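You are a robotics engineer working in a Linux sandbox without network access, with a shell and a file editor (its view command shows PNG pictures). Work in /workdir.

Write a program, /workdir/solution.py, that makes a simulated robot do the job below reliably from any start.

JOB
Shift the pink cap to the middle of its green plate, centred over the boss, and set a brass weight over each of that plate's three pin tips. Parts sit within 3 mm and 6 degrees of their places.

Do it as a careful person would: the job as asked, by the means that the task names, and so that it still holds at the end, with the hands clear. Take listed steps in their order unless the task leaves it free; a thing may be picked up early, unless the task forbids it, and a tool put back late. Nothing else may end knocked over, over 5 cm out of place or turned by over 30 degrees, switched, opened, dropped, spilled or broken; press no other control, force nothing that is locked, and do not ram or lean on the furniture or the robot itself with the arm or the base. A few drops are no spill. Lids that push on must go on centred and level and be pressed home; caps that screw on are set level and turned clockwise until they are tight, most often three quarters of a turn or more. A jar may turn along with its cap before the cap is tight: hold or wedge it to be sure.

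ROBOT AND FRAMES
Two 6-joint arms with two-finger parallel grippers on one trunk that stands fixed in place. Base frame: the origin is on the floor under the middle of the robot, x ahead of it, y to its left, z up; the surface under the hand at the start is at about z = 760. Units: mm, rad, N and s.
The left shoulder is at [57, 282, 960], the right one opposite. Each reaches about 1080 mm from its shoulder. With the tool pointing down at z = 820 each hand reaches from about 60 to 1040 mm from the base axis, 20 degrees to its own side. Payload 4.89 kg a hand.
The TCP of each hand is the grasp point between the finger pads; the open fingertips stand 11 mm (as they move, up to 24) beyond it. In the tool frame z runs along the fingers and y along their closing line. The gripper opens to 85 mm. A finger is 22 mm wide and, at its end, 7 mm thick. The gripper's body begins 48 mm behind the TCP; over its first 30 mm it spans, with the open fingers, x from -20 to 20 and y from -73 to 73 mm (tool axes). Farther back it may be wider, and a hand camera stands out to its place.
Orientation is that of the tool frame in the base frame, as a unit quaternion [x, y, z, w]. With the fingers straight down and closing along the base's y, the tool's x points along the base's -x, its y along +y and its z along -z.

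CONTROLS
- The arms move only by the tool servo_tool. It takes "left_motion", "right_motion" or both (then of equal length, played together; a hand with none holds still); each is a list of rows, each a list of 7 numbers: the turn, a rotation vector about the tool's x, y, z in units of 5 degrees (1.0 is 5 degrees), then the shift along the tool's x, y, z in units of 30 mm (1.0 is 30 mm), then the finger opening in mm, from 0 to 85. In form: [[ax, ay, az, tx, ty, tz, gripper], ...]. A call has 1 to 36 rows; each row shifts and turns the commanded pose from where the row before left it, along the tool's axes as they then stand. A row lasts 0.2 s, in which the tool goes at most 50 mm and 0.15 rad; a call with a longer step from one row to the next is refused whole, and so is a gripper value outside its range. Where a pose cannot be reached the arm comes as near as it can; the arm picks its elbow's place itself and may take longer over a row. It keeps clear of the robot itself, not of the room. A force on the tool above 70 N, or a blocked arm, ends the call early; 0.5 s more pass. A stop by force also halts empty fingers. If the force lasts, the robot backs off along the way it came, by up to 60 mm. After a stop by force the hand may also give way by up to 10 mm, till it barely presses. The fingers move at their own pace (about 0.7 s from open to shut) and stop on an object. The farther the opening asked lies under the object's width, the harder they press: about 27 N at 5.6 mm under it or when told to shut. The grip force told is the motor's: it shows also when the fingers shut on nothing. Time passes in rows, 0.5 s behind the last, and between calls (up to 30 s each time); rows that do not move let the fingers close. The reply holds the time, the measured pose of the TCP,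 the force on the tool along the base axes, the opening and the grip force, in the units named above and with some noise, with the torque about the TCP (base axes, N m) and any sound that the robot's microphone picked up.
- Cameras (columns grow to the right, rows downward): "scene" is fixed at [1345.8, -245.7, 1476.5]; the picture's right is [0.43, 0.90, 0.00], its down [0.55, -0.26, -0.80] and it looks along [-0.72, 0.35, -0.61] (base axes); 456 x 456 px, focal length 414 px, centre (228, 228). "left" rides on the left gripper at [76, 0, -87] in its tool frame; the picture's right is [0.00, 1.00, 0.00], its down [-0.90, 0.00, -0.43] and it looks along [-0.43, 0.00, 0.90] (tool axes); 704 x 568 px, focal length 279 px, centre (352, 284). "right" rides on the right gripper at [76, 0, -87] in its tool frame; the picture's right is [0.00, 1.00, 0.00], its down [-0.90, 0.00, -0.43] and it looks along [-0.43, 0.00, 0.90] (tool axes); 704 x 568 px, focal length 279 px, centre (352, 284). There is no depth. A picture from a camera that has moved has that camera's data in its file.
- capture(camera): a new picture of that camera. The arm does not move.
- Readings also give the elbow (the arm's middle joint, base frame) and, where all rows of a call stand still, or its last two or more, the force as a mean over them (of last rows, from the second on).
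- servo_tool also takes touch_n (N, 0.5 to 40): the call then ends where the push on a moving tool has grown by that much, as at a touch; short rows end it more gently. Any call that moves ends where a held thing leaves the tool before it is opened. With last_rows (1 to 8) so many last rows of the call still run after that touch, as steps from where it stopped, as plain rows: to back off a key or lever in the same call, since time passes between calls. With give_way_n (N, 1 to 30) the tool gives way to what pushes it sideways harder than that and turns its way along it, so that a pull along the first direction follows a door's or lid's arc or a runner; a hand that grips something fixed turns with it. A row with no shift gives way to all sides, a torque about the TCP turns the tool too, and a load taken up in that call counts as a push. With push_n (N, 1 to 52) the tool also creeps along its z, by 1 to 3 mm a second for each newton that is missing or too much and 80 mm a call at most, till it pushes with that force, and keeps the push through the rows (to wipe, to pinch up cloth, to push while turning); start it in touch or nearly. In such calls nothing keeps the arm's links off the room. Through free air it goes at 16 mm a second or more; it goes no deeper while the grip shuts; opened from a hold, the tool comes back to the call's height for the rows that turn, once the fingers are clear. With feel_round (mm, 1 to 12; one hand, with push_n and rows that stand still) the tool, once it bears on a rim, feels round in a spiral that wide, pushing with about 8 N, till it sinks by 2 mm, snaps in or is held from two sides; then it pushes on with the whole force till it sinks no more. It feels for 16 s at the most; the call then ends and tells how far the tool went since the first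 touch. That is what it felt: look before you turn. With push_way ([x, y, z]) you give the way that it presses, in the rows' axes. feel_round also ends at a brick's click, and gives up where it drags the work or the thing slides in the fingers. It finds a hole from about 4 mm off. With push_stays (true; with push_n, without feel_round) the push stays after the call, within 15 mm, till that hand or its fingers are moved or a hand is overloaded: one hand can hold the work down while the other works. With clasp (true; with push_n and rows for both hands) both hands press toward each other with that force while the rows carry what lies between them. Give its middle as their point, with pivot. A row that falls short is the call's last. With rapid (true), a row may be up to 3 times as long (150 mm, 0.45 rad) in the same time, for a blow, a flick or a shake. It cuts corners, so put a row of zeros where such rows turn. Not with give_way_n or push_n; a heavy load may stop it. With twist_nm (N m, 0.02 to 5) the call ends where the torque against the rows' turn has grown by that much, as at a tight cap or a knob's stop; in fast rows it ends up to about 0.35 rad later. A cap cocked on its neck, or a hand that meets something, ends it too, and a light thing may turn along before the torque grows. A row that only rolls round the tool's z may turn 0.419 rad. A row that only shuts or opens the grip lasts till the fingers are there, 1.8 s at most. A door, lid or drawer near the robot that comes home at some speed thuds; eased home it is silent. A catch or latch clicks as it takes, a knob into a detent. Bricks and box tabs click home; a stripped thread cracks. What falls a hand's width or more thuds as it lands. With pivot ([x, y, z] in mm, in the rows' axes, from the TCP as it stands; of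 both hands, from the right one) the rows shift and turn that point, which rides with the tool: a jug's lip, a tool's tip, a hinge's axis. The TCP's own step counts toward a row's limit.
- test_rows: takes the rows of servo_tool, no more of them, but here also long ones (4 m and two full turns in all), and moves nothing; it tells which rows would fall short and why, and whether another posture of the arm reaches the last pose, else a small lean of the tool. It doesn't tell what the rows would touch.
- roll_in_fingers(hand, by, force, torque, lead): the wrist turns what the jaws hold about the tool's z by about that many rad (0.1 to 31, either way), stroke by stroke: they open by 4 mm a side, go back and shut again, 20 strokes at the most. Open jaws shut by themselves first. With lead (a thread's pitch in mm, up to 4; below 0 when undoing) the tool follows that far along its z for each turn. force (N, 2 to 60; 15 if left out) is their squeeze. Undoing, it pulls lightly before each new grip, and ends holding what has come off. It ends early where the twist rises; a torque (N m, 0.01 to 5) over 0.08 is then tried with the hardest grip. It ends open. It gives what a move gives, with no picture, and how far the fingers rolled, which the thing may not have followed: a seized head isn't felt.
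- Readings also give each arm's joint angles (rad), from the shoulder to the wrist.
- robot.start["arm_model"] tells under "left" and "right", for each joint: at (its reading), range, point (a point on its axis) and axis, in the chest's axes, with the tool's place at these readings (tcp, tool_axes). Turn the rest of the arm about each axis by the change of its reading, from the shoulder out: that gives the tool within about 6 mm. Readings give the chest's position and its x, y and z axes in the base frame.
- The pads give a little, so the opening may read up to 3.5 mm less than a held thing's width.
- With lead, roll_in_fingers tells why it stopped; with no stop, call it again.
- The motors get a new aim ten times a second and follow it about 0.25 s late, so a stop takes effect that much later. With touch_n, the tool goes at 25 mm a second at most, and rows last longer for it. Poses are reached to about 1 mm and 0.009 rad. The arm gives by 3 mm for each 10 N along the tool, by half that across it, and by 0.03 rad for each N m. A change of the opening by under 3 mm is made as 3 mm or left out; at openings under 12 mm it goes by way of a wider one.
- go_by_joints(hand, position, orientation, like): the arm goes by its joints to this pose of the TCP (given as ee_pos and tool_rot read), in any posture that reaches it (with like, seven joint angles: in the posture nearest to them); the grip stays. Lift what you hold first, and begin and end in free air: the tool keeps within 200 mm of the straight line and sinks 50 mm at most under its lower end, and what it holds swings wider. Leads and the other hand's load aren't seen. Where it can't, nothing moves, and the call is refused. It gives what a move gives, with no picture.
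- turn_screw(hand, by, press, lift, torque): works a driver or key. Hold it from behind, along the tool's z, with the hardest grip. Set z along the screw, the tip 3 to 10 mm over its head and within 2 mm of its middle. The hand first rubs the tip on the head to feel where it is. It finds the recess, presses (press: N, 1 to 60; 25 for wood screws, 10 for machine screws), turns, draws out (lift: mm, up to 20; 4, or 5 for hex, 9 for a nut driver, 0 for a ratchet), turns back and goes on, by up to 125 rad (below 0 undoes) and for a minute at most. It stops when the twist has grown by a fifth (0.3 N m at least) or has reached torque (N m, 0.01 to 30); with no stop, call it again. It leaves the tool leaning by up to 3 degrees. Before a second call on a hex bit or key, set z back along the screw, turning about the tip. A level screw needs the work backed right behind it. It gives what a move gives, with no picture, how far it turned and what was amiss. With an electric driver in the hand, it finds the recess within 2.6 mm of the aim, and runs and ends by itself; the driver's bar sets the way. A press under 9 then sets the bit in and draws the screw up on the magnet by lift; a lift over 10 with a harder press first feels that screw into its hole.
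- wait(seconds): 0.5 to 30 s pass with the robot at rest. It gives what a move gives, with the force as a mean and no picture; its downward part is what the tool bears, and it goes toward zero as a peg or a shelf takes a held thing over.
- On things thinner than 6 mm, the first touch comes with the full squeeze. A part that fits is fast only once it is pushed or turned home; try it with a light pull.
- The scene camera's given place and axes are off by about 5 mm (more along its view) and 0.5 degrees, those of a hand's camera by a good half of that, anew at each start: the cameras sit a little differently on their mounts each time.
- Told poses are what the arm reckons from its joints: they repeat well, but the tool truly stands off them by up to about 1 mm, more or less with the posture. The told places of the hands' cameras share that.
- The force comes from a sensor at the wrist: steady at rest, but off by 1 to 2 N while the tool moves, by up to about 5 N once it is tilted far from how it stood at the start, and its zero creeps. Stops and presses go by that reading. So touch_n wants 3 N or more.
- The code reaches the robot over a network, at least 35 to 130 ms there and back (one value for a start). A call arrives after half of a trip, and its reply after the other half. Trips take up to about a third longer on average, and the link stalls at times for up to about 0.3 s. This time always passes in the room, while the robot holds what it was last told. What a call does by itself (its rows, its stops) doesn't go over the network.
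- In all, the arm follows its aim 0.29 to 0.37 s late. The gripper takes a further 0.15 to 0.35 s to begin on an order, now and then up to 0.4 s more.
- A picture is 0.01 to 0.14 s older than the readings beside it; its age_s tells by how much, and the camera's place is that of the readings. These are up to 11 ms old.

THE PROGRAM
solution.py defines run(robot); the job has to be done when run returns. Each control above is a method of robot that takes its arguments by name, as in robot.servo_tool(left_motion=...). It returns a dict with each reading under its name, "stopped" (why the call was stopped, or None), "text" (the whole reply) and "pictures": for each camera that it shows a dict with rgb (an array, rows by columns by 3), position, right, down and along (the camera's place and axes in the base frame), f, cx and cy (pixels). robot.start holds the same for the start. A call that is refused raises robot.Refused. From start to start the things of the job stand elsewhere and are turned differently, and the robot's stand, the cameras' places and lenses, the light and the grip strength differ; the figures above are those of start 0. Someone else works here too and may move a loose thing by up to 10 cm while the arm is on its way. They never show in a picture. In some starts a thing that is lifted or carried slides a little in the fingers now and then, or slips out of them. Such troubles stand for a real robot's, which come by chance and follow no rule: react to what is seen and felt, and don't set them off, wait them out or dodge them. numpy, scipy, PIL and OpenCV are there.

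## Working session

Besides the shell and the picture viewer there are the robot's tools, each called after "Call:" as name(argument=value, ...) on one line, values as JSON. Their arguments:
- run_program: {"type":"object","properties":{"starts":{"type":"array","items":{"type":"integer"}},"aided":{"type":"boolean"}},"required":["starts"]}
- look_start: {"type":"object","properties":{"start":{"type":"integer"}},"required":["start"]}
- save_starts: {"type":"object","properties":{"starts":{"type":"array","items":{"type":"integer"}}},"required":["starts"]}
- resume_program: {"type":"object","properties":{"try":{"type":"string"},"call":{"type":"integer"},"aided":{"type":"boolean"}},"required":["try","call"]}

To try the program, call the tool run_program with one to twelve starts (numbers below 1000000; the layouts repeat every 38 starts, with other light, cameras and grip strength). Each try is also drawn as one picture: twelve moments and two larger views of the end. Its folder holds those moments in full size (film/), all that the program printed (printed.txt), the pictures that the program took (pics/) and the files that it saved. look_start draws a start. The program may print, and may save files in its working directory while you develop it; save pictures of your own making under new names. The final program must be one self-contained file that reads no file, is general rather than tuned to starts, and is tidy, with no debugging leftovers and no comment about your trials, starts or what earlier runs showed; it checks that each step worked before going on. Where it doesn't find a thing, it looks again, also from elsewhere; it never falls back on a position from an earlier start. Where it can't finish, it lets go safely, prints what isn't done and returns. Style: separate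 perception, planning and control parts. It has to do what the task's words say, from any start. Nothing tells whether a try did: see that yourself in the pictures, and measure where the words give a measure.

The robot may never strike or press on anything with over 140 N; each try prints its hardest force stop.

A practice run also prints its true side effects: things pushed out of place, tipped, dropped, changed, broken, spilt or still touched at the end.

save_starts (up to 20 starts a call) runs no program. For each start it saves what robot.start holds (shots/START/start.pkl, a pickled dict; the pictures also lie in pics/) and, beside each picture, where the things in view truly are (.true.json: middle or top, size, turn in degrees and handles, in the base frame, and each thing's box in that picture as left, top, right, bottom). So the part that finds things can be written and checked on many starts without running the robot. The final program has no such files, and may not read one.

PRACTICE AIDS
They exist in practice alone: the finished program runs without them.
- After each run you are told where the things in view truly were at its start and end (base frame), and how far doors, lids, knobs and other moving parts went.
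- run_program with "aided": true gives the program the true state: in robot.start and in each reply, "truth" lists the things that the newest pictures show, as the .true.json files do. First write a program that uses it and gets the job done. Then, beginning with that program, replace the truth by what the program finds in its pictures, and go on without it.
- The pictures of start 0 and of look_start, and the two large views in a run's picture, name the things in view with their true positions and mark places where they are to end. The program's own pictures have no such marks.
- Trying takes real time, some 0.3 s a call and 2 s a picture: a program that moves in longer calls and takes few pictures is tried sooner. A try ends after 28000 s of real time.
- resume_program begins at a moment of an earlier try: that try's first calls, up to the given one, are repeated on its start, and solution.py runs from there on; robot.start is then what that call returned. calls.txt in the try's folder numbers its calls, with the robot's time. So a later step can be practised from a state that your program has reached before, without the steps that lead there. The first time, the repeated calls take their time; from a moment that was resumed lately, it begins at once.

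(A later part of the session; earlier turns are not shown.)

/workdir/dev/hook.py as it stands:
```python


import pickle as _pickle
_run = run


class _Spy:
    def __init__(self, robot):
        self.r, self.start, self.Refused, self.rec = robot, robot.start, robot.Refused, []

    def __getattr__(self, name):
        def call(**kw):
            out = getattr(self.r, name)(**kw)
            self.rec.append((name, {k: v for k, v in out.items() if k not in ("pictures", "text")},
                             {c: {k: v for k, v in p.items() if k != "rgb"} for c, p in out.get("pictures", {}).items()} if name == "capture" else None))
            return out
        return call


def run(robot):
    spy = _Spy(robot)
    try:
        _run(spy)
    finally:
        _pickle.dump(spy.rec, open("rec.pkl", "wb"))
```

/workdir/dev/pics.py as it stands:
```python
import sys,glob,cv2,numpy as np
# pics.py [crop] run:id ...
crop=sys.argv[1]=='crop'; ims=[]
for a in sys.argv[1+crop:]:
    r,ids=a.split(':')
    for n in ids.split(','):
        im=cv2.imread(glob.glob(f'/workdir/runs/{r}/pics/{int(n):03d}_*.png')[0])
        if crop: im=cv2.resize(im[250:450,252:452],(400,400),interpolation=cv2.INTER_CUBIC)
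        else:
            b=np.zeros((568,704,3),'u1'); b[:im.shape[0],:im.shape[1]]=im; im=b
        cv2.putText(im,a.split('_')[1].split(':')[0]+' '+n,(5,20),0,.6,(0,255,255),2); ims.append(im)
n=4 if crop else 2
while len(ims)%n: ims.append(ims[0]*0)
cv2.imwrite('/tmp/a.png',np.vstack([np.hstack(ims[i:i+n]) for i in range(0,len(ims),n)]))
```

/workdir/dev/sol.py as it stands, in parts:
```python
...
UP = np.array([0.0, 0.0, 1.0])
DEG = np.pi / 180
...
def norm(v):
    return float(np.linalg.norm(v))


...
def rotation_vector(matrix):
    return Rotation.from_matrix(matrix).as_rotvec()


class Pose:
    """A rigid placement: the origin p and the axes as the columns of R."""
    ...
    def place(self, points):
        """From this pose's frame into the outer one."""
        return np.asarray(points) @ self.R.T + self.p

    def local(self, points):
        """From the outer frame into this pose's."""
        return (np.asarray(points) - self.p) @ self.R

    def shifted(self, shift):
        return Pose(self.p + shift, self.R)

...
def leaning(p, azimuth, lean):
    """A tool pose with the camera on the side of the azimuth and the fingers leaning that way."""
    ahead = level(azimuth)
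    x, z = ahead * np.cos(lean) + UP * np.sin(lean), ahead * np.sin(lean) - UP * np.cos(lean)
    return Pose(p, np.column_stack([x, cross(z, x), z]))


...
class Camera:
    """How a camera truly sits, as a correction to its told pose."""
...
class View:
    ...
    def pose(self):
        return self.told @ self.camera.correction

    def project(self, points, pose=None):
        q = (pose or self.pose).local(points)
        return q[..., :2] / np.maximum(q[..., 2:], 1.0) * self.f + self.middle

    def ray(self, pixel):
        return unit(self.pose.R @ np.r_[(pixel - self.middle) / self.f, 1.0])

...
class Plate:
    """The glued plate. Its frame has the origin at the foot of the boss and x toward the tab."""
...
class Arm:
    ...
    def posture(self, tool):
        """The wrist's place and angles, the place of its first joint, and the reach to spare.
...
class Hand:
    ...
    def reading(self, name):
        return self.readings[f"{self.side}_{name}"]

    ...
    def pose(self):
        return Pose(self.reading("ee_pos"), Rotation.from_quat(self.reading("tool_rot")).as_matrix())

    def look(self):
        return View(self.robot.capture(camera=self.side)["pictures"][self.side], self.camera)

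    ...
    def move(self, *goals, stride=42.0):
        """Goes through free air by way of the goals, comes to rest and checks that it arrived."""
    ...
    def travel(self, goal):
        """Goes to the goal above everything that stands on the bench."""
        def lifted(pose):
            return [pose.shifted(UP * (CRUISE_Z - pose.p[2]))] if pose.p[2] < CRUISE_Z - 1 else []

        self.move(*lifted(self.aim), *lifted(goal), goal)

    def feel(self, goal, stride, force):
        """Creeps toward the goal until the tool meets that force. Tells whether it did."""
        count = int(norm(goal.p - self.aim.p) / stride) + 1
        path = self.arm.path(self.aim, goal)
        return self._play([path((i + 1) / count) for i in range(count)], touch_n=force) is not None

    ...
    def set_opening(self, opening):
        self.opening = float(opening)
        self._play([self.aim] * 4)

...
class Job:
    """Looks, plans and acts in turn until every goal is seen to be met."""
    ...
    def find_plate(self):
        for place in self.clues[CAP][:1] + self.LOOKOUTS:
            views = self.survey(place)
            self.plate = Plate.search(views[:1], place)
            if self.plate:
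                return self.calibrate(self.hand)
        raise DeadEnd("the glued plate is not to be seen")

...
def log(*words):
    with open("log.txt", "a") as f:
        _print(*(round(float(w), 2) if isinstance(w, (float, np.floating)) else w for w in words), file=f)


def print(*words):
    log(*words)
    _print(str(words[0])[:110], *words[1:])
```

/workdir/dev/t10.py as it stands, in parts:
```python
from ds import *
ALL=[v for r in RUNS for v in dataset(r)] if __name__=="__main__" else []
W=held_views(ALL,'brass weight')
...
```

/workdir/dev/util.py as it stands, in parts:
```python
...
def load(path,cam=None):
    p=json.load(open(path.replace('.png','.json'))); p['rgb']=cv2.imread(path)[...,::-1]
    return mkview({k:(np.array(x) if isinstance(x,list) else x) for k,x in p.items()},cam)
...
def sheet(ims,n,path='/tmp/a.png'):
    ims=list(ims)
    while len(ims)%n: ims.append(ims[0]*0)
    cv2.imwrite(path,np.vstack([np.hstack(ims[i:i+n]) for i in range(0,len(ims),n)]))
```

View /tmp/a.png

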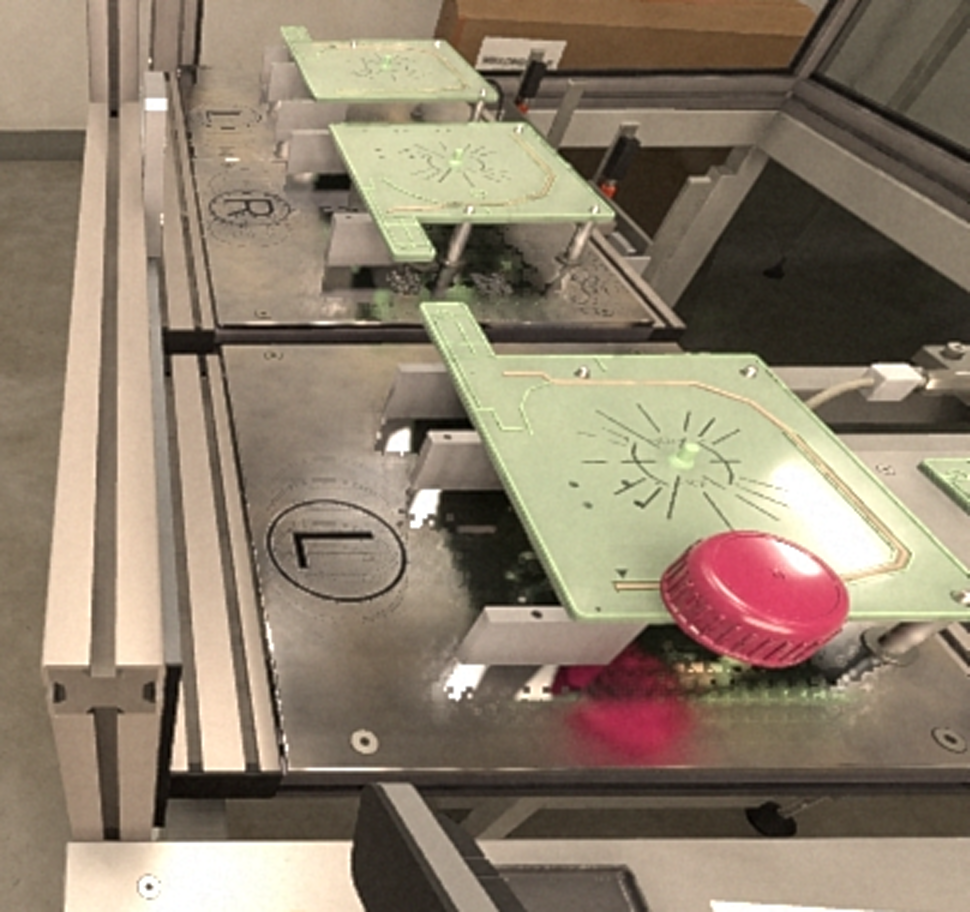

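View /tmp/b.png

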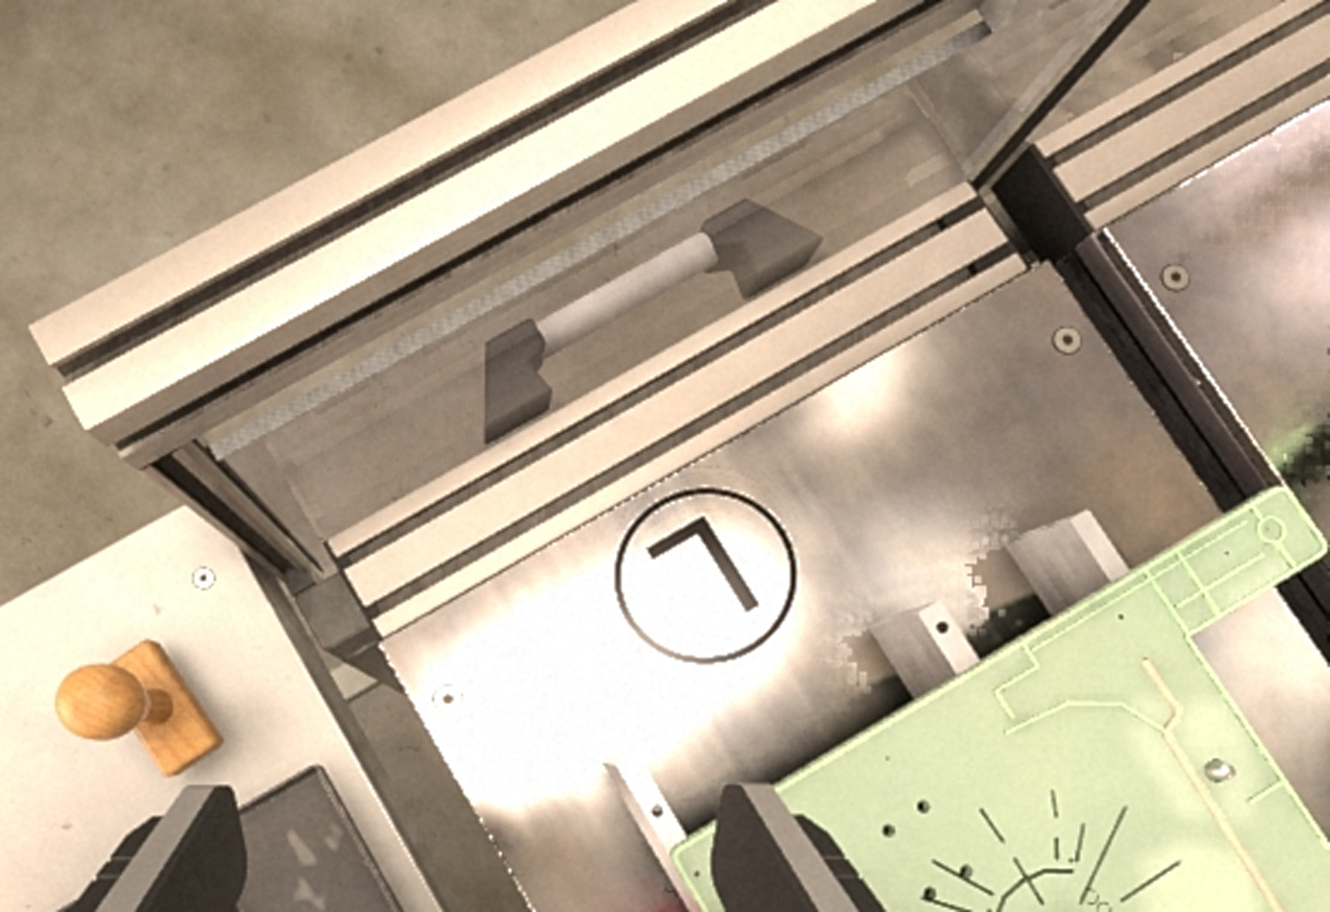

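View /tmp/c.png

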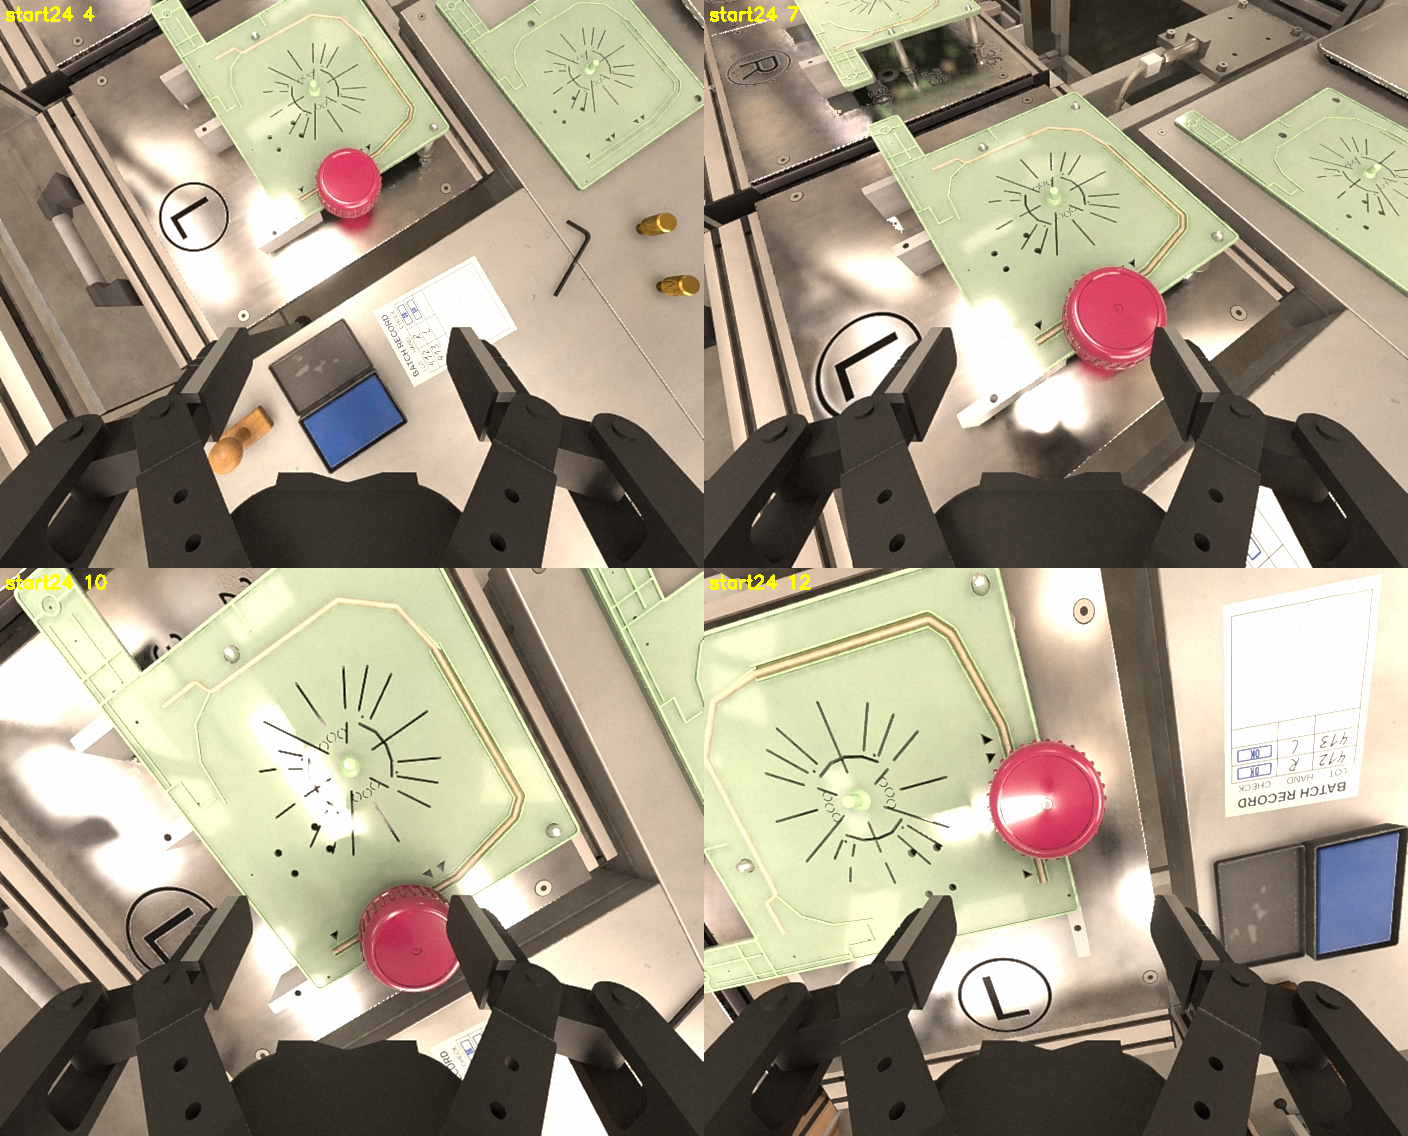

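```bash
cd /workdir/dev; cat > t19.py <<'E'
from util import *
p,R,cp,cR=pickle.load(open('../runs/013_start24/cal.pkl','rb')); pl=Plate(Pose(p,R)); cam=Camera(); cam.correction=Pose(cp,cR); print(p,np.degrees(rotation_vector(R)))
V={n:load('../runs/013_start24/pics/%03d_left.png'%n,cam) for n in (4,7,10,12,15,19,21,24,28,32)}
def ortho(v,z,x0,x1,y0,y1,k):
    xs,ys=np.arange(x0,x1,1/k),np.arange(y0,y1,1/k)
    g=np.stack(np.meshgrid(xs,ys,[z]),-1)[:,:,0]
    im=cv2.remap(v.rgb[...,::-1].copy(),v.project(pl.pose.place(g)).astype('f4'),None,cv2.INTER_CUBIC)
    for x in range(x0-x0%-10,x1,10):
        cv2.line(im,((x-x0)*k,0),((x-x0)*k,6),(255,0,0)); 
        if x%20==0: cv2.putText(im,str(x),((x-x0)*k-15,18),0,.4,(255,0,0))
    for y in range(y0-y0%-10,y1,10):
        cv2.line(im,(0,(y-y0)*k),(6,(y-y0)*k),(255,0,0)); cv2.putText(im,str(y),(8,(y-y0)*k+4),0,.4,(255,0,0))
    return im
if __name__=='__main__':
    sheet([ortho(V[n],-3,-160,-85,85,180,5) for n in (4,7,10,12,15,19,24,28)],4)
E
python t19.py
```

```text
[1030.04  222.33  801.89] [-0.    0.   -0.14]
```

View /tmp/a.png

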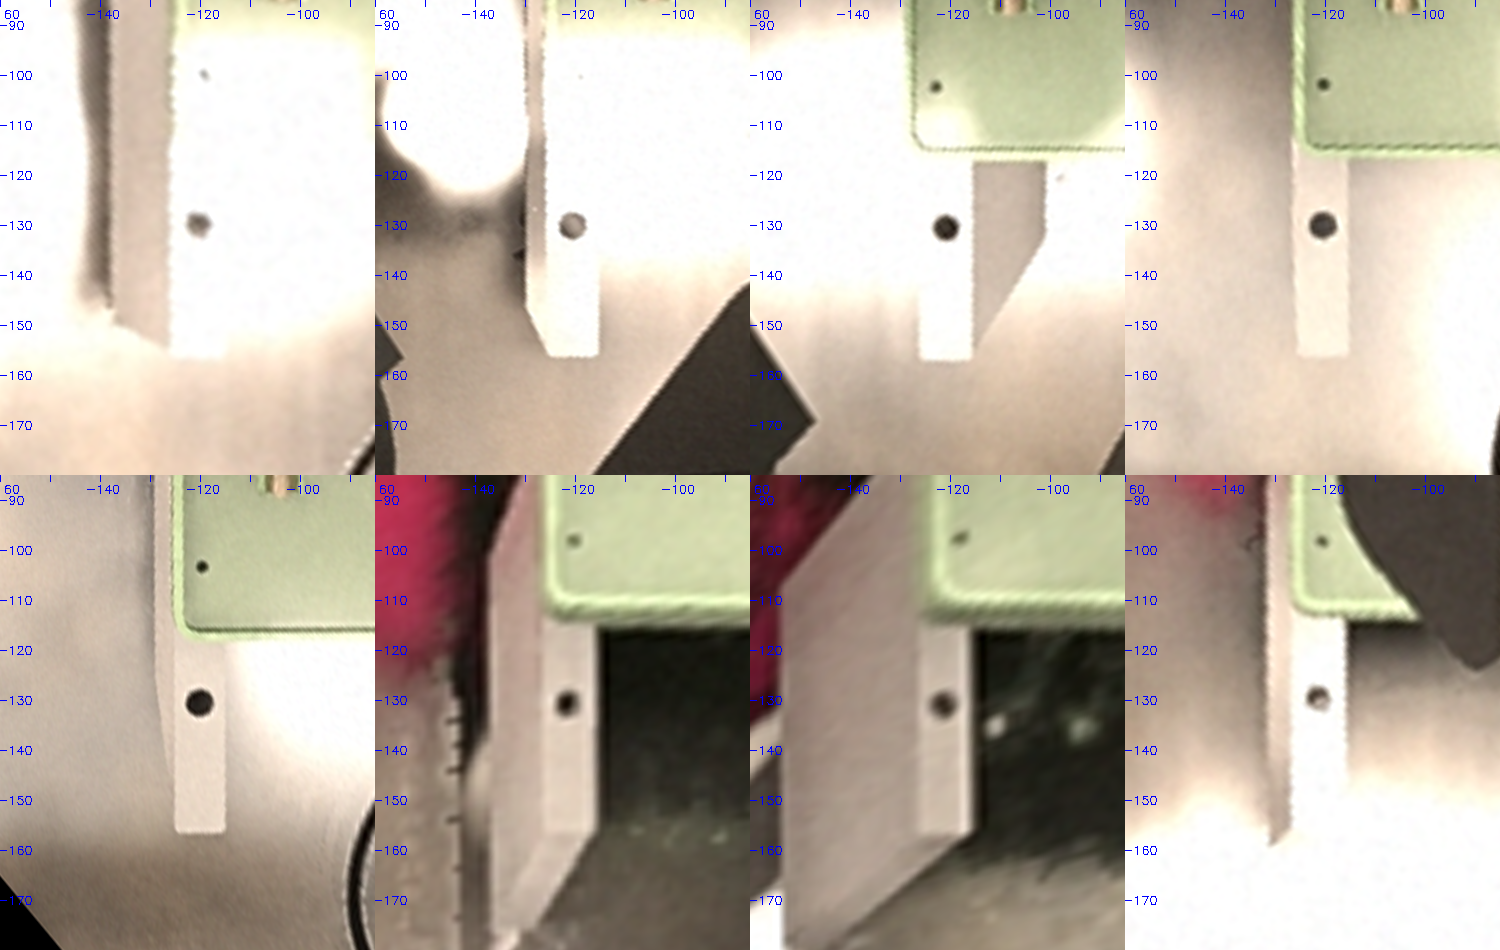

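```bash
cd /workdir/dev; cat > t20.py <<'E'
from t19 import *
def tri(obs):
    A=np.zeros((3,3));b=np.zeros(3)
    for n,px in obs:
        r=V[n].ray(np.array(px,float)); M=np.eye(3)-np.outer(r,r); A+=M; b+=M@V[n].pose.p
    p=np.linalg.solve(A,b); return pl.pose.local(p),[round(norm(V[n].project(p)-px),1) for n,px in obs]
a=lambda x,y:(24,(300+x/2.4,y/2.4)); b=lambda x,y:(28,(150+x/2.4,y/2.4))
print('rail near outer top',tri([a(44,666),b(30,326),(19,(322,353))]))
print('rail near inner top',tri([a(162,666),b(86,428)]))
print('rail near inner bot',tri([a(155,712),b(143,465)]))
print('glass top near',tri([a(170,664),b(218,452)]))
print('drawer corner',tri([a(286,770),b(382,640)]))
E
python t20.py
```

```text
[1030.04  222.33  801.89] [-0.    0.   -0.14]
rail near outer top (array([-226.85,  370.97,   98.71]), [0.7, 1.3, 0.5])
rail near inner top (array([-226.83,  334.34,   98.25]), [0.8, 0.8])
rail near inner bot (array([-224.84,  335.26,   67.39]), [0.2, 0.2])
glass top near (array([-200.74,  328.83,   62.9 ]), [0.2, 0.2])
drawer corner (array([-190.52,  263.15,  -45.18]), [0.2, 0.2])
```

```bash
cd /workdir/dev; cat >> t20.py <<'E'
print('screw',tri([a(364,741),b(448,698),(19,(1149-704,316)),(4,(243,315))]))
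print('screw far',tri([a(273,355),b(1067,340),(19,(1129-704,95))]))
print('L corner',tri([a(298,536),b(703,521)]))
print('bench screw',tri([a(149,886),b(203,578),(19,(1066-704,375))]))
E
python t20.py | tail -4; grep -rn "DRAWER_Z" ../src | cut -c1-150
```

```text
screw (array([-176.37,  221.12,  -40.86]), [0.2, 0.6, 1.2, 0.9])
screw far (array([198.57, 220.49, -43.86]), [0.3, 0.7, 0.1])
L corner (array([-18.65, 232.64, -43.38]), [0.7, 0.9])
bench screw (array([-252.63,  334.97,  -39.2 ]), [0.4, 0.1, 0.5])
../src/b_perception.py:229:    FLOORS = (BENCH_Z, Plate.HEIGHT, DRAWER_Z)
../src/b_perception.py:353:        heights = np.arange(DRAWER_Z + 10, Plate.HEIGHT + 45, 4.0)
../src/a_head.py:14:DRAWER_Z = BENCH_Z - 10.0
```

```bash
cd /workdir; cat > dev/x3.py <<'E'


def run(robot):
    job = Job(robot)
    job.find_plate()
    h = job.hand
    grasp = job.plate.pose @ leaning((-120.7, 133.2, 5.7), 90 * DEG, 35 * DEG)
    way = job.plate.pose.R[:, 1]
    log(h.arm.posture(grasp))
    def st(tag): log(tag, h.pose.p - grasp.p, h.reading("contact_force"), h.reading("wrist_torque"), h.reading("opening"), h.reading("finger_force"), h.readings["stopped"], h.readings["text"][-150:] if 'sound' in h.readings["text"] else '')
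    h.opening = 36.0
    h.travel(grasp.shifted(UP * 45)); h.look()
    log(h.feel(grasp, 5.0, 8.0)); st("down")
    h.set_opening(0); st("shut"); h.look()
    for d in (5, 10, 20, 40, 80, 160):
        r = h.feel(grasp.shifted(way * d), 4.0, 30.0); st(d)
        if r: break
    h.look()
    h.set_opening(36); st("open"); h.move(h.aim.shifted(UP * 40)); h.look(); robot.wait(seconds=5); h.look()
    h.feel(h.aim.shifted(UP * -40), 5.0, 8.0); h.set_opening(0); st("shut")
    for d in (80, 20, 10, 5):
        r = h.feel(grasp.shifted(way * d), 4.0, 30.0); st(d)
        if r: break
    r = h.feel(grasp.shifted(way * -6), 1.0, 15.0); st(-6)
    h.set_opening(36); st("open"); h.move(h.aim.shifted(UP * 40)); h.look()
E
cat dev/sol.py dev/x3.py dev/hook.py > solution.py
```

```text
(no output)
```

Call:
run_program(starts=[4], aided=true)

```text
start 4: the program ran to its end; ended at 76 s after 37 calls; force stops 0; side effects: none; picture: runs/014_start4/film.png
truly, at the start (base frame, mm): pink cap middle [921.0, 164.0, 817.0], turned 55.0 degrees; brass weight middle [690.0, -122.0, 775.0], turned -71.0 degrees; brass weight middle [634.0, -124.0, 775.0], turned -59.0 degrees; brass weight middle [584.0, -67.0, 775.0], turned -69.0 degrees; ink pad middle [715.0, 295.0, 768.0], turned -90.0 degrees; rubber stamp middle [735.0, 410.0, 799.0], turned -85.0 degrees; batch card middle [715.0, 135.0, 760.0], its own corners [[658.0, 65.0, 760.0], [762.0, 57.0, 760.0], [773.0, 205.0, 760.0], [668.0, 212.0, 760.0]], 100% lying open; hex key middle [700.0, -35.0, 762.0], turned -65.0 degrees; sponge middle [710.0, -420.0, 776.0]
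truly, at the end (base frame, mm): pink cap middle [920.0, 164.0, 817.0], turned 55.0 degrees; brass weight middle [690.0, -122.0, 775.0], turned -71.0 degrees; brass weight middle [634.0, -124.0, 775.0], turned -59.0 degrees; brass weight middle [584.0, -67.0, 775.0], turned -69.0 degrees; short fixture drawer middle [1041.0, 255.0, 750.0], slid to 0.0 (shut 0.0, open 420.0); glued left-hand green plate middle [1067.0, 126.0, 805.0], turned -90.0 degrees; ink pad middle [715.0, 295.0, 768.0], turned -90.0 degrees; rubber stamp middle [735.0, 410.0, 799.0], turned -85.0 degrees; batch card middle [715.0, 135.0, 760.0], its own corners [[658.0, 65.0, 760.0], [762.0, 57.0, 760.0], [773.0, 205.0, 760.0], [668.0, 212.0, 760.0]], 100% lying open; hex key middle [700.0, -35.0, 762.0], turned -65.0 degrees
truly, parts that move: short fixture drawer slides from 0 (shut) to 420 (open) mm: 0 at the start, 0 to 158.7 on the way, 0 at the end
```

```bash
cd /workdir; cat runs/014_start4/log.txt; ls runs/014_start4/pics | grep png | tail -8; python dev/pics.py 014_start4:$(ls runs/014_start4/pics | grep png | tail -6 | cut -c1-3 | tr '\n' ',' | sed 's/,$//')
```

```text
calibrated left 3 [1032.38  124.7   802.51] 855 [ 1.52 -0.18 -5.1 ]
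Posture(wrist=array([ 911.67,  119.25, 1006.54]), angles=array([-0.13,  0.97,  1.34]), joint=array([ 814.34,  138.04, 1019.57]), slack=np.float64(20.524001535174193))
False
down [-0.42 -0.42 -0.41] [-1.1, -2.1, -0.2] [0.27, -0.11, -0.04] 36.1 0.1 None 
shut [-0.52 -0.42 -0.31] [-2.5, -2.1, 0.2] [0.42, -0.22, 0.08] 9.9 31.9 None 
5 [-0.52 -0.02 -0.31] [0.0, -11.9, -0.3] [0.36, -0.18, 0.08] 9.9 31.9 None 
10 [-0.72  3.28 -0.31] [0.2, -14.1, -0.9] [0.24, -0.18, 0.04] 9.9 31.7 None 
20 [-0.62 16.78 -0.11] [-2.6, -6.9, -1.5] [0.23, -0.16, 0.06] 9.9 32.0 None 
40 [-0.82 37.78 -0.41] [-2.8, -6.8, -0.6] [0.15, -0.17, 0.1] 9.9 31.7 None 
80 [-0.62 77.48 -0.01] [-3.0, -7.5, -0.5] [0.26, -0.09, 0.15] 9.9 31.9 None 
160 [ -0.62 158.18  -0.31] [-1.5, -6.6, -1.0] [0.23, -0.1, 0.02] 9.9 31.8 None 
open [ -0.62 158.38  -0.31] [-0.3, -2.0, -0.9] [0.33, -0.04, 0.0] 35.7 0.0 None 
shut [ -0.32 160.08   0.39] [-4.3, -1.9, 0.5] [0.19, 0.02, 0.19] 9.9 31.9 None 
80 [-0.52 82.18  0.39] [-1.4, 3.9, -1.3] [0.23, 0.08, 0.09] 9.9 31.8 None 
20 [-0.32 21.58  0.69] [-2.3, 2.7, 0.9] [0.35, -0.06, 0.02] 9.9 32.0 None 
10 [-0.62 12.18  0.49] [-3.1, 3.5, 2.1] [0.32, -0.11, -0.03] 9.9 31.7 None 
5 [-0.62  3.18  0.49] [0.7, -7.5, 0.5] [0.35, -0.05, 0.03] 9.9 32.2 None 
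-6 [-0.42  1.28  0.39] [0.6, -0.8, -0.7] [0.36, 0.02, 0.05] 9.9 32.3 stopped in row 11 (left hand): the force on the tool changed by as much as was asked; the commanded pose now lies on the row's line, as far along as the tool got 
open [-0.52  1.28  0.39] [-0.4, -1.4, -0.8] [0.24, -0.03, -0.01] 35.7 0.1 None 
010_left.png
013_left.png
016_left.png
019_left.png
028_left.png
032_left.png
035_left.png
048_left.png
```

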